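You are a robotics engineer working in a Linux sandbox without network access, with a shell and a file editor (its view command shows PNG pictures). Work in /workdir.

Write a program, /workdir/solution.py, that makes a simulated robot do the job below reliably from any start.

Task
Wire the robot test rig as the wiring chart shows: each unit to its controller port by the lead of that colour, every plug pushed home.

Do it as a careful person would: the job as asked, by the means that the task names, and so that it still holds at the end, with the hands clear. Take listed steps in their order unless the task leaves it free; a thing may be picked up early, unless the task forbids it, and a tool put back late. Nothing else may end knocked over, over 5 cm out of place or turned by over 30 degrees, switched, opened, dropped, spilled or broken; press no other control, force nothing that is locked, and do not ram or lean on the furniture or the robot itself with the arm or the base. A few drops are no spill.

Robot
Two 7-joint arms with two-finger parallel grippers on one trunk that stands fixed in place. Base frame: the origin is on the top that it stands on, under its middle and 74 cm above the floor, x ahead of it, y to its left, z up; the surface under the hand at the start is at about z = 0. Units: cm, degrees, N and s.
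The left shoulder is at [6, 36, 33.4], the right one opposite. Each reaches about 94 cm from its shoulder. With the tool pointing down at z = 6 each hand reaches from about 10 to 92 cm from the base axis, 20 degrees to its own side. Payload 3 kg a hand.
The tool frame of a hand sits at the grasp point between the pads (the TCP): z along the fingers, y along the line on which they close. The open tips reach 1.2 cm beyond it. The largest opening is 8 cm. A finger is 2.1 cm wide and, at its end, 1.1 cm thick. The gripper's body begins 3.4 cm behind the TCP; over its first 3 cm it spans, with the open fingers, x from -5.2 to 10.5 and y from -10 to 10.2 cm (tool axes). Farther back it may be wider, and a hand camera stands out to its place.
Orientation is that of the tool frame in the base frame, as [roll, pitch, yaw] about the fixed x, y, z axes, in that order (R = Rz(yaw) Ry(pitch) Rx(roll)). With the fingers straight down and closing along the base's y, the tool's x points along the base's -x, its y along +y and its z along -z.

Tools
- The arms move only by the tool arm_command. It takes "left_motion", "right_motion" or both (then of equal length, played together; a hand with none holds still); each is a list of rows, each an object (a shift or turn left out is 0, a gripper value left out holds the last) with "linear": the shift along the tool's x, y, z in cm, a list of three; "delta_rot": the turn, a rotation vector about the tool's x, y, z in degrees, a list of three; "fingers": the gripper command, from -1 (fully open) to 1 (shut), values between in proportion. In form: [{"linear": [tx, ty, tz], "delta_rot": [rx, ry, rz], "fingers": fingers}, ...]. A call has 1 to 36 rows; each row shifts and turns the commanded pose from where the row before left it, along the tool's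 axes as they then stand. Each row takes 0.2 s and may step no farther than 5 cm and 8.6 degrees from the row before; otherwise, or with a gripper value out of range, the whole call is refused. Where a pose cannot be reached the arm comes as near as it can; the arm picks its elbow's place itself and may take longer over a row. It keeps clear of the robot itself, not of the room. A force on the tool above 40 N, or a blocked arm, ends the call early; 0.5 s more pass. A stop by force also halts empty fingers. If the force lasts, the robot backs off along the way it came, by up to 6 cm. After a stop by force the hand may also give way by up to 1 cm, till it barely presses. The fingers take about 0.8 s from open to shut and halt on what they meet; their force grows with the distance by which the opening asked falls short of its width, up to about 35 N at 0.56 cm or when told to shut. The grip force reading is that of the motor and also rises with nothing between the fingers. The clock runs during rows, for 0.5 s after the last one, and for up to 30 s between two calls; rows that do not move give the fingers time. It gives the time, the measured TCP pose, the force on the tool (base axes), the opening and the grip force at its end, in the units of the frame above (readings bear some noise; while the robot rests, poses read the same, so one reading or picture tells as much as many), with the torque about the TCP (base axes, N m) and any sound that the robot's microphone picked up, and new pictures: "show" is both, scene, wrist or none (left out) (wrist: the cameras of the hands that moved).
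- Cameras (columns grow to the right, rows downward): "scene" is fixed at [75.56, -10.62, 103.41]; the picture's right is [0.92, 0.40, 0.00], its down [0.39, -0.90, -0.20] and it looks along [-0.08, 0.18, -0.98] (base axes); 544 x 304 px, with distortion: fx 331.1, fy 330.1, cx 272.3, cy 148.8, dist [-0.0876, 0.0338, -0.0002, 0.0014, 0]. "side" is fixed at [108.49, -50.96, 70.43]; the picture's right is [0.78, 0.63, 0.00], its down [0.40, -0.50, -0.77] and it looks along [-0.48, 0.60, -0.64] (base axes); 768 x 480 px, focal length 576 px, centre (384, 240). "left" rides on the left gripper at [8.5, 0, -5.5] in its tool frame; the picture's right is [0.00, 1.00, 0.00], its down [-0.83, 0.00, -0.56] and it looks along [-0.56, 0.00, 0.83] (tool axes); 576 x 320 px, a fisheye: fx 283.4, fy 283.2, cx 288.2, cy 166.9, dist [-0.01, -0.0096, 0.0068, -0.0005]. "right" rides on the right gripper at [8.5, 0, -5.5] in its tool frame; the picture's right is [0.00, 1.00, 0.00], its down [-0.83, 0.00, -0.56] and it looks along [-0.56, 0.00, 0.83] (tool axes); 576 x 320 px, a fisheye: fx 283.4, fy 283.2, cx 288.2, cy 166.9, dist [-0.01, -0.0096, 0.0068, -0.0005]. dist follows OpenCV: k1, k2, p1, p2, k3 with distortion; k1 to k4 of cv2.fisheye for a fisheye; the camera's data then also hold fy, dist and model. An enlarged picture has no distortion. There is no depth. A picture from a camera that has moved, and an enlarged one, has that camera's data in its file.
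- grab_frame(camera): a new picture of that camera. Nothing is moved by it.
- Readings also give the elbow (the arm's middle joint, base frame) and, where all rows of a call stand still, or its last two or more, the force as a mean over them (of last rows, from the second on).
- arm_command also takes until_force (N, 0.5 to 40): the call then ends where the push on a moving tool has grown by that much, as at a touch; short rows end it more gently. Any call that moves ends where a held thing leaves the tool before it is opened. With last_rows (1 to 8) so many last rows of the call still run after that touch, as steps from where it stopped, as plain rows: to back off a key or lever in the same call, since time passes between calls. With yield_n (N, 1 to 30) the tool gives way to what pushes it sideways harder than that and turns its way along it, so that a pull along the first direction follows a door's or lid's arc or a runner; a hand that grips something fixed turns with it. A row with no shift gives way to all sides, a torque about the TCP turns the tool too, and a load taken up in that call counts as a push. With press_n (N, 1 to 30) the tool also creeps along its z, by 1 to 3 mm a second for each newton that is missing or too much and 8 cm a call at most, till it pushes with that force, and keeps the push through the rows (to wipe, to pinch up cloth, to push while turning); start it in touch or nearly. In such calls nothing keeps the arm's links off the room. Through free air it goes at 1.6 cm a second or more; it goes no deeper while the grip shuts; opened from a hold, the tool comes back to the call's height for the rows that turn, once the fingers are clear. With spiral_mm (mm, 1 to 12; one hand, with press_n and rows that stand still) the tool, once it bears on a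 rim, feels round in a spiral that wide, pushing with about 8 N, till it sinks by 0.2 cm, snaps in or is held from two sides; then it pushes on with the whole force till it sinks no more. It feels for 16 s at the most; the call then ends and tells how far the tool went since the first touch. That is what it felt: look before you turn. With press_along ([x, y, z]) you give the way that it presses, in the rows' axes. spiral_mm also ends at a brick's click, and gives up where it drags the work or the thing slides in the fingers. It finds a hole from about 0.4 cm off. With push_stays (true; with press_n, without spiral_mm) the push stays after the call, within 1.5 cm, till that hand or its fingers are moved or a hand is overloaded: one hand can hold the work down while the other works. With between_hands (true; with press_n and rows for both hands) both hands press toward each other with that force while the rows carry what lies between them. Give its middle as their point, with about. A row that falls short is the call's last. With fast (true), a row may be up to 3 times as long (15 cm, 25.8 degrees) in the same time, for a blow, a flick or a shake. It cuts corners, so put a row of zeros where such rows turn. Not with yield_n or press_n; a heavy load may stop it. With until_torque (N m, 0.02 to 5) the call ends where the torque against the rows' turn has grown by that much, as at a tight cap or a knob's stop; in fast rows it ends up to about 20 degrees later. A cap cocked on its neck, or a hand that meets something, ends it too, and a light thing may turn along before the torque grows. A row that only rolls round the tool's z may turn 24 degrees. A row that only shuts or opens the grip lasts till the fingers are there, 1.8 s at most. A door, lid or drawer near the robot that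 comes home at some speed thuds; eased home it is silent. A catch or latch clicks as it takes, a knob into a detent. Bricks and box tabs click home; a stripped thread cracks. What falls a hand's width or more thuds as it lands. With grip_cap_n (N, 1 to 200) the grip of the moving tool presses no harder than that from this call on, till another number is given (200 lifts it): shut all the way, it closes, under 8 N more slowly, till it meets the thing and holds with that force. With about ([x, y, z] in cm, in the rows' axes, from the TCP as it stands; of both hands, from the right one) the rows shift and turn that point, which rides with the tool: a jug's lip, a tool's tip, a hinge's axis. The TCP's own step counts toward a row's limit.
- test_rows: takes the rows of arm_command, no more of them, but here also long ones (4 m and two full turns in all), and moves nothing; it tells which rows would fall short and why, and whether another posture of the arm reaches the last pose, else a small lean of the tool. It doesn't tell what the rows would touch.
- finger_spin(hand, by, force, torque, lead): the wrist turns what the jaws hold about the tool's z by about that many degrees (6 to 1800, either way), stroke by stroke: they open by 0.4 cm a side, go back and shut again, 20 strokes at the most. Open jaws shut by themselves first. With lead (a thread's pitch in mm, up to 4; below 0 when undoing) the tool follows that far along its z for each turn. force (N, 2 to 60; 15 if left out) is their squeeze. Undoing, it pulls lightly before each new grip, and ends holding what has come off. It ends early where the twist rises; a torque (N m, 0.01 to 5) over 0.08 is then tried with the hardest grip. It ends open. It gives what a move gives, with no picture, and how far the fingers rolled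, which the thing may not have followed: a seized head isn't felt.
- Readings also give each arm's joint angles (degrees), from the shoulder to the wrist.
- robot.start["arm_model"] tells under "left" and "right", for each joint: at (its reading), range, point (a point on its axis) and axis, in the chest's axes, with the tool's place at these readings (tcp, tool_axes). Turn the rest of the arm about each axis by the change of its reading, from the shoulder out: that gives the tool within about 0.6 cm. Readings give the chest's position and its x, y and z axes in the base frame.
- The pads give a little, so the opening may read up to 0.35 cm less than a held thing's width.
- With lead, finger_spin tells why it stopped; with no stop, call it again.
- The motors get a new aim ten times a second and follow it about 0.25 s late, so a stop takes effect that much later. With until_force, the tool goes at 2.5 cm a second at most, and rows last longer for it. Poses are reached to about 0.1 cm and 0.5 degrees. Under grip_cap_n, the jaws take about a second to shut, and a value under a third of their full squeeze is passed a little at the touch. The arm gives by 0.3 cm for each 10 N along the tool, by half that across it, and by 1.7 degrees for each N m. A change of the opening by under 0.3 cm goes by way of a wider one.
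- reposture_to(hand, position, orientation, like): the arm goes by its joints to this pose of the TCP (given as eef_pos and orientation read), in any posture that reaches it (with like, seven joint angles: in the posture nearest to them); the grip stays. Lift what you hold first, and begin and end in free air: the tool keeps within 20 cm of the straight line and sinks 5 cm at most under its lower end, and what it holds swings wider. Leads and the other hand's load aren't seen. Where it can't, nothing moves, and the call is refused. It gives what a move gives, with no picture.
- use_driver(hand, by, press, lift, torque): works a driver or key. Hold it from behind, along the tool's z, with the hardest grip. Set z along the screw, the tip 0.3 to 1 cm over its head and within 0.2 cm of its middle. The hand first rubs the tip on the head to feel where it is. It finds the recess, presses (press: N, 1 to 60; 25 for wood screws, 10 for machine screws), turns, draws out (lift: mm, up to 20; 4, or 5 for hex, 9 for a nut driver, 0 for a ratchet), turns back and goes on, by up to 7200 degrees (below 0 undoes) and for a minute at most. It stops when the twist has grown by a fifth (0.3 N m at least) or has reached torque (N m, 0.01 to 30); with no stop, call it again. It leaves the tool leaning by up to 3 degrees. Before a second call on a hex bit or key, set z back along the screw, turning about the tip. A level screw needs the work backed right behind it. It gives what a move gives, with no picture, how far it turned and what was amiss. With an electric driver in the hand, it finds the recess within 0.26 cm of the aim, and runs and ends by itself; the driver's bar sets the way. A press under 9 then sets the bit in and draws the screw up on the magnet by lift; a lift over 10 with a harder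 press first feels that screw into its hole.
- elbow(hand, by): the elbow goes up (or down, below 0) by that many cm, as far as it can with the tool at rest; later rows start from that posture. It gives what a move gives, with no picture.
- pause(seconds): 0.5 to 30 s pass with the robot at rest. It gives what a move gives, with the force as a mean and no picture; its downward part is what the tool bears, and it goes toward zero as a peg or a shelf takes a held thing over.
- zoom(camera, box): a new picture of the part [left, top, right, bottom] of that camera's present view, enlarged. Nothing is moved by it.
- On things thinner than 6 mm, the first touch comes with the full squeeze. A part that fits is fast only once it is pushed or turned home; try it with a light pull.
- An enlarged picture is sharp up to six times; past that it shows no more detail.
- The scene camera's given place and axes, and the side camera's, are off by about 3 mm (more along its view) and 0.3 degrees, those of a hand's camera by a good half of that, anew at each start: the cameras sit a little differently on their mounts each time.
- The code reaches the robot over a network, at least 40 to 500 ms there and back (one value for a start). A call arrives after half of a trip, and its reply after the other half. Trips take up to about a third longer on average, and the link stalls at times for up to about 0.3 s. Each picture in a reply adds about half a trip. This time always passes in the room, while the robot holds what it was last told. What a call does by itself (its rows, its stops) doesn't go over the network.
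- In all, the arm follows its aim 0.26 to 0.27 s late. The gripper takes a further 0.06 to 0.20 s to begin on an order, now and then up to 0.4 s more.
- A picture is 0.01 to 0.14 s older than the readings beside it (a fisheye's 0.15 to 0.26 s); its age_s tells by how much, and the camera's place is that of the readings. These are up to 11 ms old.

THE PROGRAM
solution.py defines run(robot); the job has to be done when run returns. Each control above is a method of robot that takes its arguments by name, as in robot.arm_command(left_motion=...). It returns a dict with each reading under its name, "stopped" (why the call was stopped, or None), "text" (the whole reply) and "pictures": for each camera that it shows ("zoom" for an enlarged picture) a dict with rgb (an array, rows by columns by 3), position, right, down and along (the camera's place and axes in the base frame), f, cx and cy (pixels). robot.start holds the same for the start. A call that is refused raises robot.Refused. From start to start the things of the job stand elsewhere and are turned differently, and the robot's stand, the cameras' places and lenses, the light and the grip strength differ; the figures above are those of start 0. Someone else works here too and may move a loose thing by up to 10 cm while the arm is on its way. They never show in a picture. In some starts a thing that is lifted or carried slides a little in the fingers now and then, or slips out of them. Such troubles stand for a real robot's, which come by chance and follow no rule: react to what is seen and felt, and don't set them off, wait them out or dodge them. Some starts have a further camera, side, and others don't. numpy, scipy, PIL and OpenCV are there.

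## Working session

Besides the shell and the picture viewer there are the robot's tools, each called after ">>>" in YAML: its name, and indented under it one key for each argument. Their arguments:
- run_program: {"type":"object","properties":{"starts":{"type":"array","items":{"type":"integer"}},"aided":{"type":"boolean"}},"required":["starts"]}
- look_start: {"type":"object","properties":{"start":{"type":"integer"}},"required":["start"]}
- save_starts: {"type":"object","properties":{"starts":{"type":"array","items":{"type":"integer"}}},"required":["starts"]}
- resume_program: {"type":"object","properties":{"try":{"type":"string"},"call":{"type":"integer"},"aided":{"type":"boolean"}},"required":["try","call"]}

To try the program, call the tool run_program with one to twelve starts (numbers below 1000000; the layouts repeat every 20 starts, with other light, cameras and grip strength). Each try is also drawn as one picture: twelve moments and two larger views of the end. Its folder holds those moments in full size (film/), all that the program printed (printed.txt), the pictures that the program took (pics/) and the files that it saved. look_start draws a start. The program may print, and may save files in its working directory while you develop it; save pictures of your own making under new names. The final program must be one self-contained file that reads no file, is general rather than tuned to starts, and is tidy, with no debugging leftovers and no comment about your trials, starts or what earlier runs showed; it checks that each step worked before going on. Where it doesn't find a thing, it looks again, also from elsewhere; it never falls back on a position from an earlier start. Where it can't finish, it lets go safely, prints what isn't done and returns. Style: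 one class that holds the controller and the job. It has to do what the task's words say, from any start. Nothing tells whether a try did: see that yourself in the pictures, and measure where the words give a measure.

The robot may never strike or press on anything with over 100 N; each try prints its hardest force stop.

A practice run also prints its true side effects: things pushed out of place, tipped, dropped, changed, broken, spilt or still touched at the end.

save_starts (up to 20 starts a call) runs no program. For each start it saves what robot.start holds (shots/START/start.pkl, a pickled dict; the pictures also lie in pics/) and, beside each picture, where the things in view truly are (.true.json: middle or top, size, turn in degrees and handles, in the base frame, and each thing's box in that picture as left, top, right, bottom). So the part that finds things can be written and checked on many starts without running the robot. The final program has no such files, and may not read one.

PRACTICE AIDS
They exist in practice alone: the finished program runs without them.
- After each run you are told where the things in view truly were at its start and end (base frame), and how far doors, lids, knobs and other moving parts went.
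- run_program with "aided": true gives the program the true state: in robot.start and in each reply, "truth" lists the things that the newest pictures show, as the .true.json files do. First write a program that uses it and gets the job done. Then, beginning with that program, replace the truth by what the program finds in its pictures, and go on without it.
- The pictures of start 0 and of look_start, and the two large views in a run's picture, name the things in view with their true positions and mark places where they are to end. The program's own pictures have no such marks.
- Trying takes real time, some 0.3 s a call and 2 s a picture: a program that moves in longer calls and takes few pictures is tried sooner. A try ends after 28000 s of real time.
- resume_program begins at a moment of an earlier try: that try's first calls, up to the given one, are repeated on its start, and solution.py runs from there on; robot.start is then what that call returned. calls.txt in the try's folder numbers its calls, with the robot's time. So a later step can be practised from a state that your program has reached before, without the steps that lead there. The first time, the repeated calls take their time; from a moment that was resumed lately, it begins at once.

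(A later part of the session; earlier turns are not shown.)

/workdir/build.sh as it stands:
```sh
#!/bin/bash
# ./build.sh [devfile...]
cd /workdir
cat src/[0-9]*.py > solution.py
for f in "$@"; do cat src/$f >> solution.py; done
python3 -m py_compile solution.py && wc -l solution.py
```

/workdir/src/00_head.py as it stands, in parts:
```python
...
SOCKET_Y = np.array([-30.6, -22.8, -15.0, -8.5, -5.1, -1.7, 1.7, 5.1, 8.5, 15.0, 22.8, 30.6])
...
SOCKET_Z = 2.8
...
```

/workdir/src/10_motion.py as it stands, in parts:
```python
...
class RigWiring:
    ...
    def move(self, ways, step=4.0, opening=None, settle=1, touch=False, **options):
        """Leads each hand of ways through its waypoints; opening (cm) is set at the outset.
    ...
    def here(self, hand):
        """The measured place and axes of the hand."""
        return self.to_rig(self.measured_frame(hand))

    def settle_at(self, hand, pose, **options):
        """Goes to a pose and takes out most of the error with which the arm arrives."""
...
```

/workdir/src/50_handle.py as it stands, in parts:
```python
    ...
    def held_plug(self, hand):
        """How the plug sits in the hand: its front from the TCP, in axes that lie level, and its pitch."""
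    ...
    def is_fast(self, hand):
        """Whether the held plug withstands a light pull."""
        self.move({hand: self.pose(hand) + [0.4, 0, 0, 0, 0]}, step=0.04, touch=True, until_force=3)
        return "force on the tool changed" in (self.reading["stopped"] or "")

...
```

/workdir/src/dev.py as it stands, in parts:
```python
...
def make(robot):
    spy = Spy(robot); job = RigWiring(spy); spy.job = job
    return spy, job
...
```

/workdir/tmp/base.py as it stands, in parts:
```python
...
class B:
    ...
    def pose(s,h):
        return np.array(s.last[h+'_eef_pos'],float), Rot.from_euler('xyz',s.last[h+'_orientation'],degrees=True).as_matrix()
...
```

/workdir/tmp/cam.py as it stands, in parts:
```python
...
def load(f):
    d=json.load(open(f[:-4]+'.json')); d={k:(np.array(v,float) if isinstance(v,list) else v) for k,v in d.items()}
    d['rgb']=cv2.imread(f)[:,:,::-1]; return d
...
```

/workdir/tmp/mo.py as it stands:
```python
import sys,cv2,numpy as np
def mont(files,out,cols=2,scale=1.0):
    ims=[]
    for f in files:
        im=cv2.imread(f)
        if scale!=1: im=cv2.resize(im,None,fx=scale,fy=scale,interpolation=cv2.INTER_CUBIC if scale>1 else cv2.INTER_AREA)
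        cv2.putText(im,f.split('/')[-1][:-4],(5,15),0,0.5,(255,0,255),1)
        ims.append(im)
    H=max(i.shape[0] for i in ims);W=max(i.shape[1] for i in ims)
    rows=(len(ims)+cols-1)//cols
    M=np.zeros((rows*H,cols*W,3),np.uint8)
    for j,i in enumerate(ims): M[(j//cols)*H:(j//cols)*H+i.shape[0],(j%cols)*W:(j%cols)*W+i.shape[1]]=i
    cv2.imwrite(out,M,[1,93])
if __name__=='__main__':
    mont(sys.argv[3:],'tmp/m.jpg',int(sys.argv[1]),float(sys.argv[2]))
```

```bash
cd /workdir && for s in 129 133 130 120; do python3 tmp/ev.py runs/012_start$s | cut -c1-200; done
```

```text
runs/012_start129
1 white [4 -5 -5] [4 -0 -3] layout 3 L 21 [19 18 162]
2 white [25 -0 100] [18 -0 103] snap
3 white second 4 [25 -0 100] snap-0.01 NOSNAP0.41
4 yellow [10 -21 26] [8 -15 25] layout 2 L 20 [19 1 155]
5 yellow [26 -16 103] [19 -17 109] snap0.05 NOSNAP0.41
6 yellow second 1 [26 -16 102] snap0.07 NOSNAP0.5
7 blue [9 18 16] [11 12 15] layout 5 L 20 [20 14 213]
8 blue [16 -4 85] [24 -2 83] snap0.07 NOSNAP0.58
9 blue second 2 [25 -3 92] snap
10 green [0 30 -14] [2 35 -15] layout 2 L 20 [17 35 155]
11 green [17 16 108] [23 17 106] snap-0.06 NOSNAP0.01 !!the grip missed
12 green [23 16 107] [-0 22 -1] layout 6 L 20 [18 35 163] !!row 7 (left hand): F changed by as much as was asked
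13 green [25 17 122] [-0 23 5] layout 5 L 20 [17 35 168] !!row 6 (left hand): F changed by as much as was asked
14 green [25 17 118] [-0 22 3] layout 5 L 20 [17 36 162] !!row 6 (left hand): F changed by as much as was asked
15 green [25 17 119] [-0 23 5] layout 6 L 19 [19 36 141] !!row 6 (left hand): F changed by as much as was asked
16 green [25 17 119] [-0 22 5] layout 5 L 19 [16 36 155] !!row 6 (left hand): F changed by as much as was asked
17 red [2 9 8] layout 10 L 19 [19 0 35]
18 red [21 -18 77] [16 -17 84] swing 29 layout 16 L 21 [20 9 0]
19 red [18 -9 96] [26 -9 96] swing 37 layout 9 L 20 [20 -0 20]
20 red [16 -19 87] [25 -18 87] swing 32 layout 14 L 21 [16 0 23]
21 red [22 -17 90] [14 -19 89] swing 35 layout 16 L 20 [19 -1 -0]
22 red [16 -21 94] [26 -18 98] snap
23 red second 0 [26 -19 101] snap
24 purple [10 -31 14] [9 -26 11] layout 19 R 20 [19 -8 -25]
25 purple [21 -27 113] [26 -26 103] layout 7 L 22 [18 34 154]
26 purple [10 16 82] [20 13 84] snap
27 purple second 8 [20 13 84] snap
28 green [24 17 118] [-0 23 4] layout 7 L 22 [20 28 35] **POP#493
29 green [20 9 83] [16 8 68] swing 32 swing 4 L 6 [25 16 97]
30 green [26 9 101] [16 8 68] snap
31 green second 6 [26 10 115] snap
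t=1694 0 r 0.01 0.86; 1 y 0.03 0.89; 2 b 0.05 0.87; 3 r 0.0 0.86; 4 w 0.06 0.92; 5 y 0.05 0.93; 6 g 0.01 0.86; 7 b 0.03 0.88; 8 p 0.03 0.85; 9 w 0.0 0.85; 10 g -0.02 0.86; 11 p -0.02 0.84
runs/012_start133
1 green [6 29 -7] [5 23 -7] layout 2 L 19 [16 33 215]
2 green [12 15 82] [20 14 86] snap-0.01 NOSNAP-0.03 NOSNAP0.08
3 green second 6 [20 13 86] snap-0.08 NOSNAP0.15
4 yellow [5 -22 -5] [5 -16 -6] layout 4 R 21 [16 -35 -204]
5 yellow [22 -17 -89] [12 -16 -87] snap-0.14 NOSNAP-0.05 NOSNAP-0.12
6 yellow second 5 [22 -17 -93] snap-0.09 NOSNAP-0.08 NOSNAP-0.05
7 white [1 -7 -16] [3 -1 -16] layout 13 L 20 [20 10 155]
8 white [26 -7 108] [20 -8 107] snap-0.06 NOSNAP0.36
9 white second 4 [26 -6 110] snap-0.07 NOSNAP0.39
10 purple [6 -27 -17] [4 -33 -17] layout 18 R 20 [20 -6 27]
11 purple [17 -25 86] [23 -25 86] layout 6 L 20 [19 35 30]
12 purple [17 15 86] [24 17 86] swing 19 layout 11 L 20 [26 36 -10]
13 purple [10 24 41] [15 21 35] snap-0. NOSNAP-0.01 NOSNAP0.51
14 purple second 8 [15 19 60] snap0.03 NOSNAP-0.06 NOSNAP-0.05
15 blue [4 11 -35] [0 6 -33] layout 9 R 19 [20 -24 -155]
16 blue [19 -5 -102] [27 -7 -108] snap0.04 NOSNAP-0.14 NOSNAP-0.1
17 blue second 7 [27 -7 -114] !!row 5 (right hand): the held thing left the tool
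18 blue second 7 [26 -5 -114] snap-0.07 NOSNAP0.39
19 red [10 9 -8] [11 5 -10] layout 21 L 19 [20 -8 205]
20 red [28 8 -108] [23 11 -111] layout 5 R 19 [20 -36 25]
21 red [19 -16 -102] [28 -19 -108] snap-0.17 NOSNAP-0.15 NOSNAP-0.13
22 red second 3 [28 -19 -111] held-1.78,-1.38,0.4 snap-0.12 NOSNAP-0.09 !!the grip missed
23 red second 3 [-0 -7 -2] shift 22 R 14 [15 -19 -152] !!row 4 (right hand): F changed by as much as was asked
24 red second 3 [-0 -8 -4] shift 22 R 13 [16 -20 -149] !!row 4 (right hand): F changed by as much as was asked
25 red second 3 [-0 -7 -0] shift 19 R 9 [19 -17 -135] !!row 2 (right hand): F changed by as much as was asked
26 red second 3 [-0 -7 -1] shift 20 R 9 [19 -16 -133] !!row 3 (right hand): F changed by as much as was asked
27 red second 3 [-0 -7 0] shift 23 R 14 [15 -20 -155] !!row 4 (right hand): F changed by as much as was asked
28 red second 3 [-0 -7 -4] shift 22 R 13 [16 -20 -156] !!row 4 (right hand): F changed by as much as was asked
29 red second 3 [-0 -7 1] shift 23 R 10 [18 -18 -135] !!row 2 (right hand): F changed by as much as was asked
30 red second 3 [-0 -7 0] shift 17 R 9 [19 -17 -134] **POP#589
31 red second 3 [24 -12 -141] held-1.57,-0.96,-3.7 snap-0.1 NOSNAP0.14
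t=1763 0 r -0.05 0.8; 1 y -0.01 0.83; 2 b -0.03 0.82; 3 r -0.03 0.8; 4 w 0.05 0.92; 5 y -0.04 0.86; 6 g -0.05 0.72; 7 b -0.05 0.8; 8 p -0.04 0.76; 9 w 0.02 0.78; 10 g -0.01 0.76; 11 p 0.02 0.77
runs/012_start130
1 yellow [9 -17 10] [8 -12 10] layout 2 L 20 [17 -30 -30]
2 yellow [22 -11 -88] [13 -11 -78] snap
3 yellow second 5 [22 -11 -89] snap
4 white [4 -6 12] [3 -1 13] layout 2 L 20 [19 16 158]
5 white [25 -2 103] [20 -2 112] snap
6 white second 4 [24 -1 101] held-1.37,-0.83,-1.2 snap-0.05 NOSNAP0.19
7 red [10 4 -1] [10 10 -0] layout 9 L 21 [18 -18 151] !!row 30 (left hand): F changed by as much as was asked (hand  !!the arm fell short !!the arm fell short
8 red [12 -36 115] [4 -33 83] layout 999 pull 0 pull -5 L 13 [13 -19 17] !!the cable is no longer there
9 red [12 -36 115] [4 -33 83] layout 999 pull 0 pull -4 L 11 [11 -20 -0]
10 red [12 -36 99] [6 -28 76] layout 999 pull -1 pull 28 R 5 [11 -24 -83]
11 red [6 -28 71] [11 -30 98] layout 999 pull 40 pull 15 R 5 [10 -18 -88]
12 red [8 -24 74] [12 -17 -7] layout 10 R 18 [16 -16 19]
13 red [13 -29 131] layout 999 pull -0 L 17 [17 -19 37] !!the cable is no longer there
14 green [2 23 -10] [4 29 -14] layout 13 L 22 [20 24 172]
15 green [17 5 96] [27 5 100] swing 24 layout 11 L 21 [19 17 6]
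16 green [25 -0 94] [15 -0 89] swing 33 layout 18 L 21 [19 25 -5]
17 green [17 6 99] [26 7 100] swing 24 layout 11 L 21 [19 27 9]
18 green [16 8 93] [25 8 92] swing 24 layout 10 L 20 [17 13 16]
19 green [12 -4 86] [22 -4 89] swing 25 layout 7 L 21 [20 28 16]
20 green [17 8 90] [26 10 90] snap0.05 NOSNAP0.48
21 green second 6 [26 10 97] snap
22 blue [11 22 -1] [10 19 -7] layout 3 L 20 [19 13 203]
23 blue [15 -4 87] [24 -4 89] snap
24 blue second 2 [24 -4 96] snap0.06 NOSNAP0.52
25 purple [11 -23 6] [12 -28 0] layout 7 L 18 [20 35 35]
26 purple [15 18 80] [24 16 85] snap0.03 NOSNAP0.51
27 purple second 8 [24 16 95] snap
28 red [13 -29 128] [9 -24 -46] !!the plug is no longer there
29 red [14 -29 129] layout 999 pull 36 L 17 [17 -19 38] !!the cable is no longer there
30 red [13 -29 128] [9 -24 -48] !!the plug is no longer there
31 red [13 -29 130] [11 -27 112] layout 999 pull 12 pull 17 L 14 [15 -21 49] !!the cable is no longer there
32 red [13 -29 128] [9 -24 -46] !!the plug is no longer there
33 red [13 -29 129] [11 -27 112] layout 999 pull 29 pull 38 L 5 [13 -29 -50] !!the grip missed
34 red [14 -29 131] layout 999 pull 45 L 5 [13 -29 -52]
35 red [17 -33 127] [15 -36 108] swing 33 swing 15 L 10 [18 -29 109]
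36 red [23 -35 146] [22 -38 123] layout 999 pull 18 pull 8 L 10 [17 -35 88]
37 red [22 -44 125] [20 -39 -81] swing 94 swing 4 R 8 [13 -36 -89]
38 red [13 -44 97] [14 -42 112] swing 21 swing 5 R 8 [18 -37 -49]
39 red [23 -43 132] [23 -41 143] layout 2 L 19 [19 -6 35] !!the cable is no longer there
40 red [23 -43 131] [22 -40 146] layout 999 pull -2 pull 5 R 8 [21 -41 -52]
41 red [26 -45 148] layout 5 L 18 [19 -6 35] !!the arm fell short
42 red [17 -33 169] [15 -37 149] layout 999 pull 11 pull 0 R 1 [19 -36 -30]
43 red [21 -37 163] [17 -34 152] layout 1 L 20 [20 -4 16]
44 red [23 -20 135] [15 -15 107] swing 29 layout 4 L 18 [20 -8 20]
45 red [18 -25 125] [15 -22 84] snap
46 red second 0 [15 -22 123] snap-0.09 NOSNAP0.49
t=1917 0 r -0.09 0.81; 1 y 0.05 0.85; 2 b -0.14 0.84; 3 r -0.18 0.84; 4 w -0.03 0.9; 5 y -0.09 0.89; 6 g -0.13 0.84; 7 b -0.11 0.87; 8 p -0.09 0.82; 9 w 0.0 0.81; 10 g -0.03 0.79; 11 p -0.0 0.81
runs/012_start120
1 white [7 -6 -25] [10 -0 -26] layout 4 R 20 [18 12 -205]
2 white [25 -5 105] [18 -6 104] snap
3 white second 4 [24 -4 99] snap
4 green [8 33 10] [9 27 10] layout 2 L 19 [16 34 215]
5 green [12 15 84] [20 15 85] snap
6 green second 6 [20 15 86] !!row 8 (left hand): the held thing left the tool
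7 green second 6 [14 9 67] shift 14 L 5 [15 21 92]
8 green second 6 [15 16 80] snap
9 purple [6 -33 2] [6 -32 12] layout 18 R 20 [20 7 -40]
10 purple [16 -11 90] [23 -11 94] layout 9 L 23 [20 35 -16]
11 purple [18 16 99] [27 17 104] snap
12 purple second 8 [27 17 108] snap
13 yellow [10 -16 -35] [6 -20 -32] layout 0 R 20 [18 -28 -164]
14 yellow [24 -10 -102] [18 -9 -107] held-2.52,-1.49,6.1 NOSNAP1.21 !!the plug is not seen in the hand
15 yellow [24 -10 -98] [-0 -22 -7] layout 1 R 20 [17 -32 7]
16 yellow [24 -15 -103] [18 -12 -106] snap
17 yellow second 5 [24 -14 -102] snap
18 red [9 9 0] [10 4 -0] layout 24 L 19 [25 -5 220]
19 red [29 11 -95] [23 13 -96] layout 6 R 21 [20 -35 -4]
20 red [17 -16 -95] [26 -17 -96] snap
21 red second 3 [26 -17 -100] held-2.24,-1.13,1.2 snap
22 blue [0 13 -37] [0 1 33] layout 999 pull -7 pull 38 L 17 [17 -0 -23] !!row 5 (left hand): F changed by as much as was asked
23 blue [2 11 -37] [1 1 20] layout 999 pull -5 pull 24 L 14 [16 -1 -30] !!row 6 (left hand): F changed by as much as was asked
24 blue [1 2 7] [3 8 -37] layout 3 R 21 [19 -21 -166]
25 blue [18 -1 -103] [25 -2 -101] held-2.3,-0.91,2.2 snap
26 blue second 7 [25 -2 -101] snap
t=1252 0 r 0.0 0.81; 1 y 0.01 0.86; 2 b -0.02 0.81; 3 r -0.03 0.79; 4 w 0.19 0.92; 5 y 0.0 0.93; 6 g -0.02 0.85; 7 b -0.01 0.89; 8 p -0.01 0.85; 9 w 0.06 0.83; 10 g -0.03 0.85; 11 p -0.03 0.83
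```

```bash
cd /workdir && grep -n -B3 -A6 "^pressed" runs/012_start120/log.txt | sed -n '1,24p' | cut -c1-330; grep -n "spiral\|press" runs/012_start120/calls.txt | head -3 | cut -c1-700
```

```text
56-#46 zoom {'camera': 'left', 'box': [228, 200, 348, 320]}
57-held [-1.71 -0.   -0.89] -0.7
58-#47 t=116 l3 [ 3.76 15.03  3.76 -0.03 17.  ] err[-2.5   0.04 -0.92] F[0.5, 0.5, -0.9] w1.18  
59:pressed [0.32 0.  ] True
60-#48 t=121 l2 [ 1.64 15.02  3.8   0.37 14.7 ] err[-2.09  0.02  0.09] F[0.9, 0.4, -0.2] w1.17 {'press_n': 26, 'spiral_mm': 4} STOP row 2 (left hand): it sank and bears again, or is held from two sides the left tool went since the first touch: [-0.65, 0.01, 0.05] heard: snap
61-#49 t=122 l11 [ 1.64 15.02  3.8   0.37 14.7 ] err[0. 0. 0.] F[0.1, -1.0, -0.5] w1.17 {'until_force': 3} STOP row 4 (left hand): the force on the tool changed by as much as was asked
62-#50 t=124 l2 [ 1.64 15.02  3.8   0.37 14.7 ] err[0. 0. 0.] F[-0.5, 0.1, -0.5] w2.36  
63-#51 t=128 l7 [ 2.42 14.96 10.95  0.47 14.7 ] err[ 0.78 -0.07  7.15] F[-0.8, 0.4, -0.8] w2.36 {'until_force': 5} 
64-#52 t=130 l10 [ 18.93  20.14  30.19   0.07 -12.1 ] err[16.51  5.1  19.2 ] F[-0.2, -0.1, 0.3] w7.98 r10 [ 19.   -20.04  30.21   0.07 -12.  ] err[12.98 28.93  0.15] F[1.7, 0.8, 0.9] w8.0  
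65-#53 zoom {'camera': 'left', 'box': [125, 0, 451, 240]}
--
78-held [-1.57  0.   -0.94] -0.0
79-#65 t=159 l3 [ 3.53 -5.12  3.57 -0.03 17.1 ] err[-2.73  0.05 -1.07] F[-0.2, -0.5, -0.1] w1.1  
80-#66 t=161 l3 [ 3.61 -5.07  3.8  -0.13 16.9 ] err[0.05 0.03 0.1 ] F[0.0, -0.4, -0.3] w1.1  
81:pressed [0.33 0.  ] True
82-#67 t=172 l2 [ 1.63 -5.06  3.94  0.37 13.1 ] err[-1.97  0.03  0.09] F[0.5, -1.1, -1.1] w1.14 {'press_n': 26, 'spiral_mm': 4} STOP row 2 (left hand): it sank and bears again, or is held from two sides the left tool went since the first touch: [-0.69, 0.02, 0.18] heard: snap
83-#68 t=174 l12 [ 1.63 -5.08  3.94  0.57 13.1 ] err[ 0.   -0.02  0.  ] F[-1.3, -0.4, 1.3] w1.14 {'until_force': 3} STOP row 6 (left hand): the force on the tool changed by as much as was asked
84-#69 t=176 l2 [ 1.62 -5.07  4.02  0.57 13.1 ] err[-0.01  0.01  0.08] F[-0.4, 0.9, 0.3] w2.33  
85-#70 t=179 l7 [ 2.29 -5.   10.93  0.67 13.1 ] err[0.66 0.07 6.97] F[0.3, 0.1, -0.2] w2.33 {'until_force': 5} 
86-#71 t=182 l11 [ 19.14  20.05  30.2   -0.43 -11.9 ] err[16.85 25.08 19.22] F[0.7, -0.5, 0.1] w8.0 r11 [ 19.15 -19.89  30.13   0.07 -12.2 ] err[13.15 29.05  0.11] F[0.2, 0.9, 0.9] w8.0  
87-#72 zoom {'camera': 'left', 'box': [125, 0, 451, 240]}
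--
122-#98 zoom {'camera': 'left', 'box': [228, 200, 348, 320]}
123-held [-1.75 -0.   -0.98] 1.2
```

```bash
cd /workdir && awk '/^== red/{c++} c==1' runs/012_start130/log.txt | cut -c1-300 | head -40; for s in 139 122 136 137 128 125 134; do python3 tmp/ev.py runs/012_start$s | grep -E "^runs|!!|\*\*|NOSNAP|swing|pull|shift|^t=" | cut -c1-170; done
```

```text
== red [10.49  4.99 -1.28] [10.55 10.8  -0.61]
note SHIFT layout  9.7
note SHIFT left 21.0 [ 18.64 -18.23 151.02]
#136 t=332 l13 [30.84  7.39 13.17 68.79  0.1 ] err[ 11.89 -12.52 -16.8 ] F[-0.3, -0.8, -0.1] w8.01 r13 [  6.71 -56.46  30.     0.39  -9.9 ] err[-11.82 -36.36  -0.2 ] F[-0.5, -0.9, -0.4] w7.99  
#137 zoom {'camera': 'left', 'box': [188, 10, 388, 210]}
#138 t=333 l3 [30.51  6.8   7.17 68.69  0.2 ] err[-0.21 -0.79 -6.09] F[-0.1, 0.6, 0.1] w1.61  
#139 t=335 l4 [30.33  7.47  3.16 68.79 -0.2 ] err[-0.18  0.67 -4.01] F[0.9, -0.7, 0.6] w1.61  
#140 t=336 l3 [30.45  7.28  3.09 68.79 -0.2 ] err[ 0.02  0.01 -0.02] F[-0.2, 0.0, -0.5] w1.61  
#141 t=337 l5 [30.49  7.17  1.67 68.79 -0.2 ] err[-0.04  0.1  -1.38] F[0.2, 1.5, -0.1] w1.61 {'until_force': 4} 
#142 t=339 l5 [30.59  7.2   1.32 68.79 -0.2 ] err[ 0.07  0.1  -0.34] F[-0.6, 0.3, -0.4] w1.61 {'until_force': 4} 
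#143 t=340 l2 [30.6   7.2   1.32 68.79 -0.2 ] err[0.06 0.08 0.03] F[0.9, -0.3, -0.9] w0.33  
#144 t=370 l36 [ 15.15 -37.76  24.   148.39  -0.4 ] err[-15.23 -44.95  22.71] F[0.6, -0.1, -0.5] w0.3 {'until_force': 5} STOP row 30 (left hand): the force on the tool changed by as much as was asked (hand on the other arm)
TROUBLE stopped in row 30 (left hand): the force on the tool changed by as much as was asked (hand on the other arm); the commanded pose now lies on the row's line, as far along as the tool got
#145 t=371 l2 [ 15.21 -37.66  24.12 148.39  -0.4 ] err[0.06 0.1  0.12] F[0.2, -0.3, -0.7] w0.3 {'until_force': 5} 
#146 t=380 l23 [ 15.27 -37.49   2.65 148.39  -0.2 ] err[  0.09   0.24 -21.38] F[-0.4, -0.6, 0.1] w0.3 {'until_force': 5} 
#147 t=381 l2 [ 15.29 -37.63   2.64 148.39  -0.2 ] err[ 0.03 -0.14 -0.01] F[-0.6, -0.2, -0.3] w2.3  
#148 t=385 l8 [ 15.28 -37.68  11.05 148.49  -0.2 ] err[ 0.01 -0.16  8.4 ] F[-0.6, -0.4, 0.2] w2.3 {'until_force': 5} 
#149 t=388 l22 [ 15.61 -19.4   16.59 103.89  -3.6 ] err[ 0.26 18.17  5.58] F[-0.1, 0.7, 0.0] w7.98 r22 [ 11.73 -35.98  29.8    0.09 -10.9 ] err[ 4.95 20.5  -0.2 ] F[-0.4, 0.0, -0.9] w7.99  
TROUBLE the arm fell short
#150 t=389 l16 [ 16.07 -14.04  18.61  89.09  -4.8 ] err[0.44 5.36 2.02] F[-0.2, 0.0, 0.6] w7.98 r16 [ 13.63 -32.32  29.77   0.19 -11.3 ] err[ 1.89  3.66 -0.03] F[0.7, 0.2, 0.1] w7.99  
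TROUBLE the arm fell short
#151 t=393 l14 [ 15.85  29.8   29.85   0.19 -11.8 ] err[-0.38 43.84 11.24] F[0.3, -0.2, 0.0] w7.98 r14 [ 16.04 -29.81  30.05   0.09 -12.2 ] err[2.4  2.52 0.28] F[-0.5, -0.1, 0.3] w7.99  
#152 zoom {'camera': 'left', 'box': [125, 0, 451, 240]}
#153 zoom {'camera': 'right', 'box': [125, 0, 451, 240]}
runs/012_start139
10 red [4 11 7] [5 5 7] layout 15 L 19 [19 -28 205] !!the arm fell short !!the arm fell short !!the arm fell short
12 red second 3 [27 -12 -107] snap0.05 NOSNAP0.61
15 purple [16 16 94] [24 16 90] swing 23 layout 13 L 20 [19 26 18]
16 purple [15 7 85] [24 7 89] swing 34 layout 11 L 21 [19 31 25]
17 purple [24 12 86] [17 11 92] swing 22 layout 6 L 21 [20 36 0]
18 purple [17 16 98] [27 18 97] held-2.13,-1.14,1.1 snap-0.09 NOSNAP0.39
20 yellow [14 -12 -14] [12 -18 -11] layout 999 pull -3 pull -4 R 17 [20 -23 -21]
21 yellow [12 -10 -22] [5 -14 -27] swing 48 swing 18 layout 5 R 20 [19 -29 -4]
t=1249 0 r -0.04 0.83; 1 y -0.01 0.87; 2 b 0.11 0.85; 3 r 0.02 0.79; 4 w 0.09 0.89; 5 y 0.04 0.91; 6 g 0.04 0.83; 7 b 0.0 0.87; 8 p -0.03 0.81; 9 w 0.02 0.83; 10 g -0.05 
runs/012_start122
18 green [18 30 -4] [18 24 -3] layout 999 pull -1 pull -1 L 12 [14 29 -0]
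t=1135 0 r -0.02 0.84; 1 y 0.0 0.87; 2 b -0.02 0.83; 3 r -0.05 0.83; 4 w 0.02 0.92; 5 y 0.03 0.88; 6 g -0.03 0.81; 7 b 0.02 0.84; 8 p 0.0 0.8; 9 w 0.05 0.77; 10 g -0.03 0
runs/012_start136
3 yellow second 5 [23 -15 -90] snap0.04 NOSNAP0.15
5 blue [26 -10 107] [20 -12 107] snap-0.04 NOSNAP0.38
8 purple [20 -27 103] [28 -25 107] layout 999 pull -3 pull -5 R 16 [21 -19 -72]
12 red [11 8 90] [12 7 105] layout 999 pull 53 pull 54 L 17 [18 27 132] !!the cable is no longer there
13 red [11 8 90] layout 999 pull 54 L 17 [19 27 132] !!the cable is no longer there
19 white second 4 [25 2 102] snap0.02 NOSNAP0.23
20 green [19 31 -24] [16 26 -24] layout 999 pull -3 pull -4 L 16 [18 19 -17]
t=1104 0 r -0.02 0.81; 1 y 0.0 0.87; 2 b -0.04 0.82; 3 r 0.07 0.83; 4 w 0.07 0.89; 5 y 0.08 0.9; 6 g 0.02 0.82; 7 b 0.03 0.85; 8 p 0.01 0.8; 9 w 0.03 0.84; 10 g -0.01 0.8
runs/012_start137
1 yellow [5 -22 25] [3 -16 25] layout 2 R 21 [17 -30 -201] !!row 31 (right hand): the held thing left the tool
9 purple [16 16 87] [24 16 89] snap0.03 NOSNAP0.35
10 purple second 8 [24 16 95] snap0.09 NOSNAP0.48
17 blue [17 4 0] [14 11 -6] layout 999 pull -2 pull -2 L 11 [14 5 7]
18 blue [3 2 -12] [14 14 -46] swing 45 swing 36 layout 2 R 20 [19 -21 -35]
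t=1067 0 r -0.02 0.85; 1 y -0.01 0.89; 2 b -0.03 0.85; 3 r -0.06 0.83; 4 w 0.04 0.93; 5 y 0.01 0.9; 6 g -0.03 0.78; 7 b -0.05 0.84; 8 p -0.02 0.78; 9 w 0.03 0.84; 10 g -0
runs/012_start128
14 white [19 0 100] [26 2 102] !!row 8 (left hand): the held thing left the tool
15 white [27 2 107] [13 2 78] swing 21 layout 2 L 20 [20 20 -25]
t=1114 0 r -0.08 0.84; 1 y -0.03 0.87; 2 b 0.01 0.83; 3 r -0.02 0.8; 4 w 0.04 0.93; 5 y 0.02 0.89; 6 g 0.01 0.81; 7 b -0.02 0.83; 8 p -0.04 0.79; 9 w 0.01 0.82; 10 g -0.0
runs/012_start125
8 blue [27 -9 116] [18 -12 105] swing 20 layout 999 pull 1 pull -1 L 6 [20 -2 -71]
9 blue [27 -9 113] [22 -8 110] swing 34 layout 15 R 20 [20 -36 -207]
17 red [16 -16 -92] [25 -16 -93] swing 22 layout 12 R 20 [19 -26 -29]
18 red [23 -7 -86] [16 -7 -88] swing 23 layout 6 R 22 [20 -36 -20]
19 red [17 -16 -92] [25 -17 -86] swing 21 layout 11 R 20 [20 -28 -28]
20 red [17 -8 -86] [24 -9 -84] swing 24 layout 6 R 20 [19 -36 -31]
t=1258 0 r 0.03 0.84; 1 y -0.01 0.89; 2 b 0.01 0.84; 3 r -0.08 0.82; 4 w -0.0 0.93; 5 y -0.02 0.91; 6 g -0.05 0.82; 7 b 0.03 0.81; 8 p -0.01 0.76; 9 w 0.02 0.8; 10 g -0.0
runs/012_start134
t=976 0 r -0.0 0.83; 1 y -0.02 0.88; 2 b -0.02 0.82; 3 r -0.06 0.8; 4 w 0.02 0.92; 5 y 0.04 0.87; 6 g -0.0 0.78; 7 b 0.02 0.82; 8 p 0.01 0.76; 9 w 0.03 0.79; 10 g -0.03 0
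```

```bash
cd /workdir && awk '/^== red/{c++} c==1' runs/012_start139/log.txt | cut -c1-260 | sed -n '11,24p'; cat src/x1.py; python3 tmp/mo.py 3 .55 runs/012_start125/map{17,18,19}.png runs/012_start130/map{15,16,17}.png runs/012_start129/map{18,19,21}.png runs/012_start130/map{08,13,35}.png
```

```text
#177 t=495 l6 [ 23.45  13.1    1.26 -13.13   0.1 ] err[ 0.    0.02 -0.44] F[0.2, 1.1, 0.6] w1.61 {'until_force': 4} 
#178 t=496 l2 [ 23.45  13.1    1.26 -13.13   0.1 ] err[0.   0.02 0.  ] F[1.6, -0.2, 0.1] w0.28  
#179 t=513 l36 [ 21.6   -4.27  24.14 175.47   0.  ] err[ -1.9  -17.35  22.88] F[-0.6, 0.2, -0.6] w0.28 {'until_force': 5} 
#180 t=528 l19 [  19.63  -28.09    3.31 -155.13    0.  ] err[ -2.08 -23.79 -20.79] F[0.6, 0.7, -0.4] w0.28 {'until_force': 5} 
#181 t=529 l4 [  19.62  -28.15    2.21 -155.13    0.  ] err[ 0.01 -0.03 -1.09] F[-0.6, 0.4, -0.1] w0.28 {'until_force': 4} 
#182 t=531 l2 [  19.61  -28.15    2.2  -155.13    0.  ] err[ 0.01 -0.02  0.01] F[-0.7, -0.3, 0.2] w2.3  
#183 t=535 l8 [  19.61  -28.08   11.01 -155.13    0.  ] err[0.   0.06 8.81] F[0.0, 0.0, 0.1] w2.3 {'until_force': 5} 
#184 t=538 l30 [ 19.34 -14.46  16.46 146.37  -3.2 ] err[-0.23 13.66  5.46] F[0.7, 0.1, 0.4] w7.94 r30 [ 15.1  -30.76  30.05   0.17 -11.5 ] err[ 9.19 25.71  0.03] F[-0.3, -0.6, 0.1] w7.99  
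TROUBLE the arm fell short
#185 t=540 l22 [ 19.16 -12.6   17.12 139.37  -3.7 ] err[-0.17  1.86  0.66] F[0.1, 0.3, -0.3] w7.94 r22 [ 14.96 -27.53  30.04   0.17 -11.9 ] err[-0.13  3.24 -0.01] F[0.4, 0.6, -0.2] w7.99  
TROUBLE the arm fell short
#186 t=541 l21 [ 19.21 -11.04  17.74 131.67  -4.2 ] err[0.05 1.56 0.62] F[0.2, 0.4, -1.5] w7.94 r21 [ 15.36 -27.    30.02   0.17 -11.9 ] err[ 0.4   0.52 -0.02] F[0.8, 0.1, 0.6] w7.99  
TROUBLE the arm fell short
#187 t=546 l20 [ 16.02  30.13  29.89   0.17 -11.9 ] err[-3.07 41.18 12.15] F[0.0, 0.3, 0.2] w7.94 r20 [ 15.92 -29.99  30.06  -0.23 -11.9 ] err[ 0.55 -2.99  0.04] F[-0.6, 0.5, 0.8] w7.99  

def run(robot):
    spy, j = make(robot)
    j.find_rig()
    say('rig', j.origin, np.degrees(np.arctan2(j.axes[1,0], j.axes[0,0])), j.mount)
    j.read_chart()
    say(j.wiring)
    print(j.origin, np.degrees(np.arctan2(j.axes[1,0], j.axes[0,0])).round(2), ''.join(str(v) for v in j.wiring.values()))
    j.move({h: [19, 20 * SIDE[h], 30, 0, -12] for h in HANDS}, settle=2)
    for h in HANDS: j.zoom(h, (125, 0, 451, 240))
    T = [t for t in spy.truth if 'plug' in t['name']]
    for h in HANDS:
        j.robot.grab_frame(camera=h)
        T = [t for t in spy.truth if 'plug' in t['name']]
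        T = sorted(T, key=lambda t: -SIDE[h] * (t['centre'][1] - j.origin[1]))
        other = 'left' if h == 'right' else 'right'
        for t in (T[0], T[2], T[4]):
            p = j.axes.T @ (np.array(t['centre']) - j.origin); hd = j.unwrap(h, t['yaw'] - 90)
            if SIDE[h] * hd < -50 or SIDE[h] * t['centre'][1] < -12: continue
            q = p - 2.7 * j.bearing(hd)
            j.move({h: [q[0], q[1], 13, hd, 0], other: j.rest(other)}, settle=2)
            say(t)
            j.zoom(h, (208, 0, 368, 160))
        j.move({h: [19, 20 * SIDE[h], 30, 0, -12] for h in HANDS}, settle=2)
```

View /workdir/tmp/m.jpg

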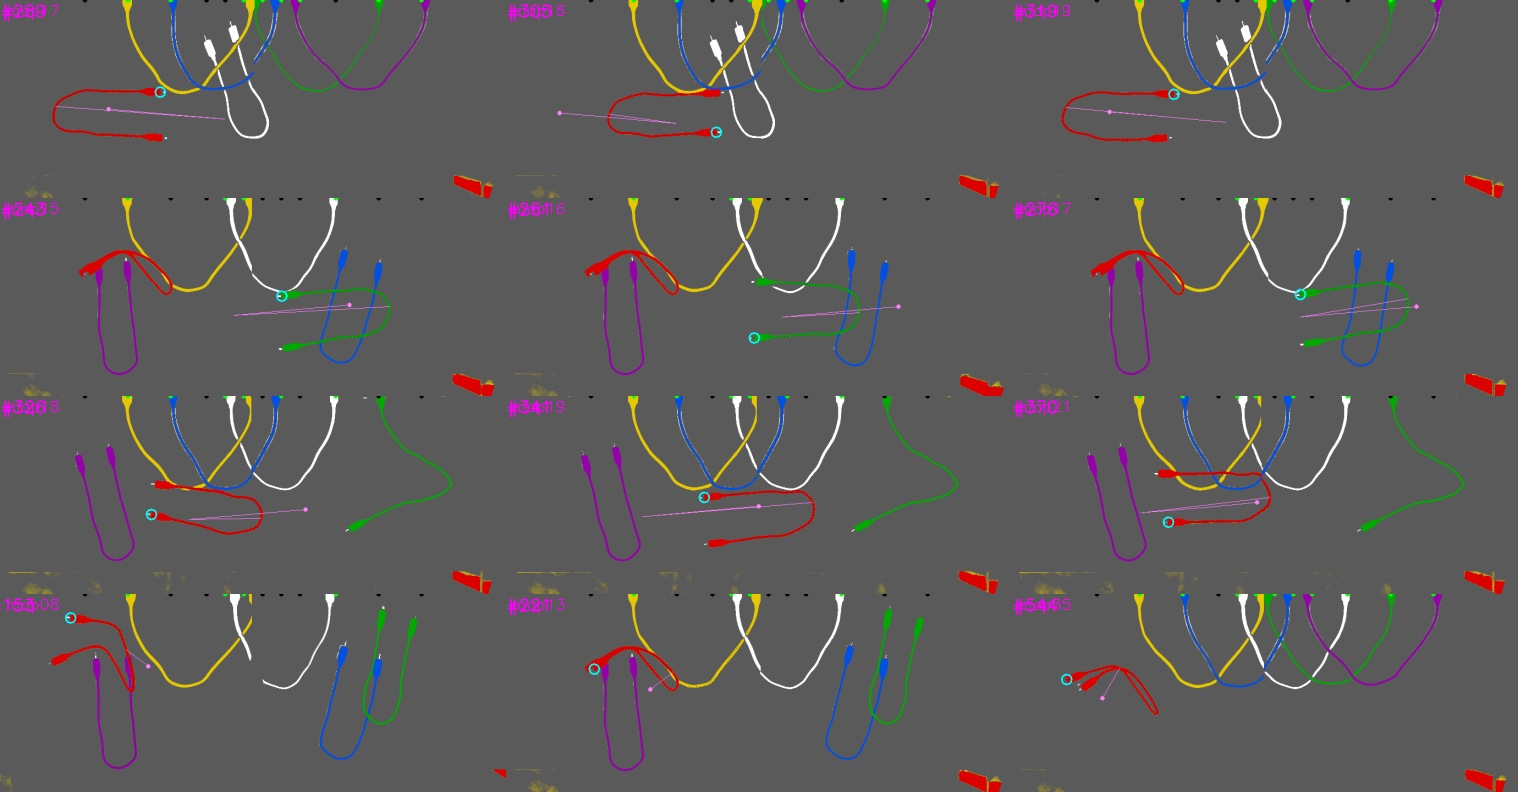

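```bash
cd /workdir && sed -n '64,70p' runs/012_start120/calls.txt | cut -c1-250; ls start0/pics; python3 -c "
import cv2,numpy as np
a=cv2.imread('start0/pics/000_side.png'); b=cv2.imread('start0/pics/000_scene.png')
b=cv2.resize(b,None,fx=480/304,fy=480/304)
cv2.imwrite('tmp/m.jpg',np.hstack([a,b]))"; python3 - <<'E'
import json,glob
f=glob.glob('/workdir/shots/*/pics/*scene.true.json')[:1] or glob.glob('/workdir/shots/*/*true.json')[:1]
print(f); print(open(f[0]).read()[:500])
E
```

```text
64 157.5 s zoom
65 159.3 s arm_command
66 160.6 s arm_command
67 172.1 s arm_command
68 173.9 s arm_command
69 175.6 s arm_command
70 179.3 s arm_command
000_left.json
000_left.png
000_right.json
000_right.png
000_scene.json
000_scene.png
000_side.json
000_side.png
['/workdir/shots/3/pics/000_scene.true.json']
{"time_s": 0.0, "things": [{"name": "red lead", "centre": [64.6, 12.2, 0.3], "corners": [[56.3, 16.4, 0.7], [55.4, 10.7, 0.7], [71.1, 9.5, 0.2], [72.1, 13.1, 0.2]], "top_z": 0.7, "box": [242, 189, 315, 218]}, {"name": "red plug", "centre": [53.3, 11.0, 0.7], "size": [1.3, 1.3, 4.6], "yaw": 81.0, "tilt": 90, "foot_top_z": [0.0, 1.3], "box": [302, 185, 319, 192]}, {"name": "red plug", "centre": [54.2, 16.8, 0.7], "size": [1.3, 1.3, 4.6], "yaw": 81.0, "tilt": 90, "foot_top_z": [0.0, 1.3], "box": [3
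```

View /workdir/tmp/m.jpg

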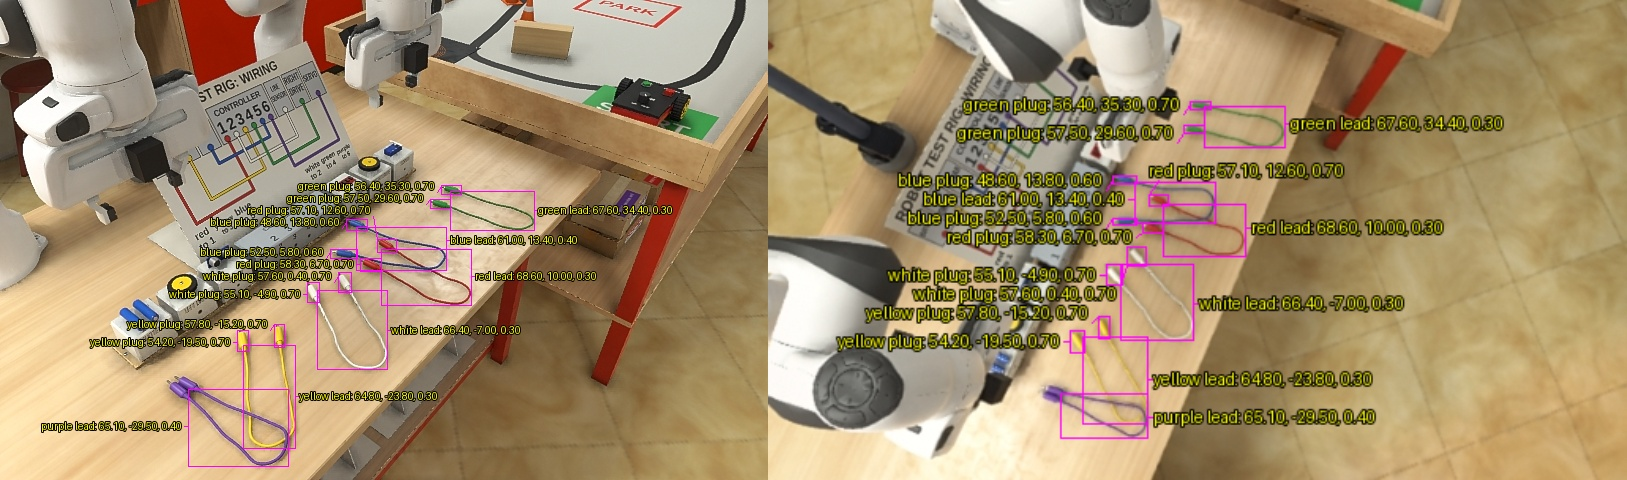

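```bash
cd /workdir && cat > src/x3.py <<'E'

def restore(j, path):
    D = pickle.load(open('/workdir/runs/' + path, 'rb'))
    j.origin, j.axes, j.wiring, j.plugged, j.mount = D['origin'], D['axes'], D['wiring'], D['plugged'], D['mount']

def run(robot):
    spy, j = make(robot)
    restore(j, '012_start120/map03.pkl')
    h = 'left'
    start = j.pose(h)
    def state(tag):
        p, R = j.here(h); e = Rotation.from_matrix(R).as_euler('ZYX', degrees=True)
        print(tag, np.round(p, 2), np.round(e, 1), 'plugx', round((p + R @ tool)[0], 2), 'snap' in j.reading['text'], round(j.reading['time_s']))
    offset, pitch = j.held_plug(h)
    tool = j.here(h)[1].T @ offset
    print(offset, pitch)
    for about, dz in ((False, 0), (True, 0), (True, 0.15), (True, -0.2), (False, -0.2), (False, 0.15)):
        offset, pitch = j.held_plug(h); tool = j.here(h)[1].T @ offset
        print('---', about, dz, offset, pitch)
        j.settle_at(h, np.array([2.0 - offset[0], SOCKET_Y[4], SOCKET_Z - offset[2] + dz, 0, 17]))
        state('before')
        inward = j.here(h)[1].T @ [-1, 0, 0]
        o = dict(about=tool.tolist()) if about else {}
        j.move({h: j.pose(h)}, touch=True, press_n=26, press_along=inward.tolist(), spiral_mm=4, **o)
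        state('spiral')
        j.is_fast(h); state('pulled')
        j.move({h: j.pose(h) - [0.6, 0, 0, 0, 0]}, step=0.03, touch=True, until_force=12); state('pushed')
        j.move({h: j.pose(h) + [3, 0, 0, 0, 0]}, step=0.2, touch=True)
        j.move({h: [5.5, SOCKET_Y[4], 4.2, 0, 17]}, touch=True)
E
./build.sh dev.py x3.py
```

```text
1286 solution.py
```

>>> resume_program:
  try: "012_start120"
  call: 66

```text
start 120: the program ran to its end; ended at 272 s after 48 calls; force stops 0; side effects: rig white lead a is still touched; picture: runs/013_start120/film.png
truly, at the start (base frame, cm): red lead middle [68.6, 10.0, 0.3]; red plug middle [58.3, 6.7, 0.7], turned 94.0 degrees; red plug middle [57.1, 12.6, 0.7], turned 87.0 degrees; yellow lead middle [64.8, -23.8, 0.3]; yellow plug middle [54.2, -19.5, 0.7], turned 58.0 degrees; yellow plug middle [57.8, -15.2, 0.7], turned 53.0 degrees; blue lead middle [61.0, 13.4, 0.4]; blue plug middle [52.5, 5.8, 0.6], turned 114.0 degrees; blue plug middle [48.6, 13.8, 0.6], turned 97.0 degrees; white lead middle [66.4, -7.0, 0.3]; white plug middle [55.1, -4.9, 0.7], turned 65.0 degrees; white plug middle [57.6, 0.4, 0.7], turned 65.0 degrees; green lead middle [67.6, 34.4, 0.3]; green plug middle [57.5, 29.6, 0.7], turned 101.0 degrees; green plug middle [56.4, 35.3, 0.7], turned 101.0 degrees; purple lead middle [65.1, -29.5, 0.4]
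truly, at the end (base frame, cm): red lead middle [68.6, 10.0, 0.3]; red plug middle [58.3, 6.7, 0.7], turned 92.0 degrees; red plug middle [57.1, 12.6, 0.7], turned 87.0 degrees; yellow lead middle [64.8, -23.8, 0.3]; yellow plug middle [54.2, -19.5, 0.7], turned 58.0 degrees; yellow plug middle [57.8, -15.2, 0.7], turned 53.0 degrees; blue lead middle [60.9, 13.1, 0.4]; blue plug middle [52.2, 5.6, 0.7], turned 111.0 degrees; blue plug middle [48.6, 13.7, 0.7], turned 100.0 degrees; white lead middle [59.1, 7.8, 1.6]; white plug middle [51.2, -3.1, 2.9], turned 90.0 degrees; white plug middle [47.1, 17.0, 2.8], turned 90.0 degrees; green lead middle [67.6, 34.4, 0.3]; green plug middle [57.5, 29.6, 0.7], turned 101.0 degrees; green plug middle [56.4, 35.3, 0.7], turned 101.0 degrees; purple lead middle [65.1, -29.5, 0.4]
[-1.35  0.   -1.31] -2.1880303144228064
--- False 0 [-1.34  0.   -1.31] -2.209817475638229
before [ 3.36 -5.11  4.07] [ -0.1  17.1 179.6] plugx 1.99 False 163
spiral [ 1.33 -5.04  4.12] [  0.5  13.5 179.5] plugx 0.05 True 168
pulled [ 1.32 -5.06  4.13] [   0.7   13.2 -179.9] plugx 0.04 False 169
pushed [ 1.32 -5.05  4.14] [  0.7  13.  180. ] plugx 0.05 False 173
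--- True 0 [-1.34 -0.   -1.19] 2.15151939941421
before [ 3.36 -5.1   3.96] [ -0.1  17.2 180. ] plugx 2.02 False 182
spiral [ 1.35 -5.02  4.11] [  0.3  15.5 179.7] plugx 0.04 True 187
pulled [ 1.35 -5.02  4.11] [  0.4  15.6 179.7] plugx 0.04 False 188
pushed [ 1.35 -5.02  4.13] [  0.6  15.2 180. ] plugx 0.05 False 192
--- True 0.15 [-1.33  0.   -1.26] 1.28097106061323
before [ 3.34 -5.11  4.18] [ -0.3  17.  179.9] plugx 2.01 False 201
spiral [ 1.36 -5.07  4.25] [  0.3  16.3 179.9] plugx 0.04 True 205
pulled [ 1.37 -5.07  4.25] [  0.3  16.4 179.8] plugx 0.05 False 207
pushed [ 1.36 -5.07  4.26] [  0.5  15.9 180. ] plugx 0.05 False 211
--- True -0.2 [-1.38 -0.   -1.35] -0.044836347484898995
before [ 3.37 -5.06  3.94] [  -0.1   17.4 -179.9] plugx 1.99 False 220
spiral [ 1.36 -5.06  4.16] [  0.1  16.3 179.7] plugx 0.01 True 224
pulled [ 1.37 -5.06  4.15] [  0.1  16.3 179.7] plugx 0.02 False 226
pushed [ 1.36 -5.06  4.16] [  0.2  16.1 180. ] plugx 0.01 False 229
--- False -0.2 [-1.31 -0.   -1.3 ] 0.47706281095229086
before [ 3.4  -5.13  3.82] [  -0.2   17.2 -179.9] plugx 2.08 False 238
spiral [ 1.31 -5.06  4.11] [  0.1  13.9 179.6] plugx 0.07 True 242
pulled [ 1.31 -5.07  4.1 ] [   0.2   14.1 -179.9] plugx 0.06 False 244
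pushed [ 1.3  -5.06  4.12] [  0.2  13.6 179.9] plugx 0.07 False 248
--- False 0.15 [-1.34  0.   -1.26] 2.549249636939561
before [ 3.42 -5.11  4.26] [   0.1   17.3 -179.8] plugx 2.07 False 256
spiral [ 1.31 -5.05  4.13] [  0.1  14.  179.7] plugx 0.04 True 262
pulled [ 1.31 -5.05  4.13] [  0.2  14.1 179.7] plugx 0.03 False 264
pushed [ 1.31 -5.06  4.14] [  0.2  13.8 180. ] plugx 0.04 False 267
```

```bash
cd /workdir && python3 - <<'E'
s=open('src/x3.py').read()
a=s.index("    offset, pitch = j.held_plug(h)")
s=s[:a]+'''    offset, pitch = j.held_plug(h)
    tool = j.here(h)[1].T @ offset
    print(offset, pitch); state('now')
    def truth():
        j.robot.grab_frame(camera='left'); print([t['centre'] for t in spy.truth if t['name'] == 'white plug'])
    truth()
    j.is_fast(h); state('pulled'); truth()
    j.move({h: j.pose(h) - [0.6, 0, 0, 0, 0]}, step=0.03, touch=True, until_force=8); state('pushed'); truth()
    j.move({h: j.pose(h) - [0.6, 0, 0, 0, 0]}, step=0.03, touch=True, until_force=18); state('pushed'); truth()
    inward = j.here(h)[1].T @ [-1, 0, 0]
    j.move({h: [j.pose(h)]}, settle=8, touch=True, press_n=20, press_along=inward.tolist(), about=tool.tolist()); state('pressed'); truth()
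    print(j.reading['text'][:700])
'''
open('src/x4.py','w').write(s)
E
./build.sh dev.py x4.py
```

```text
1282 solution.py
```

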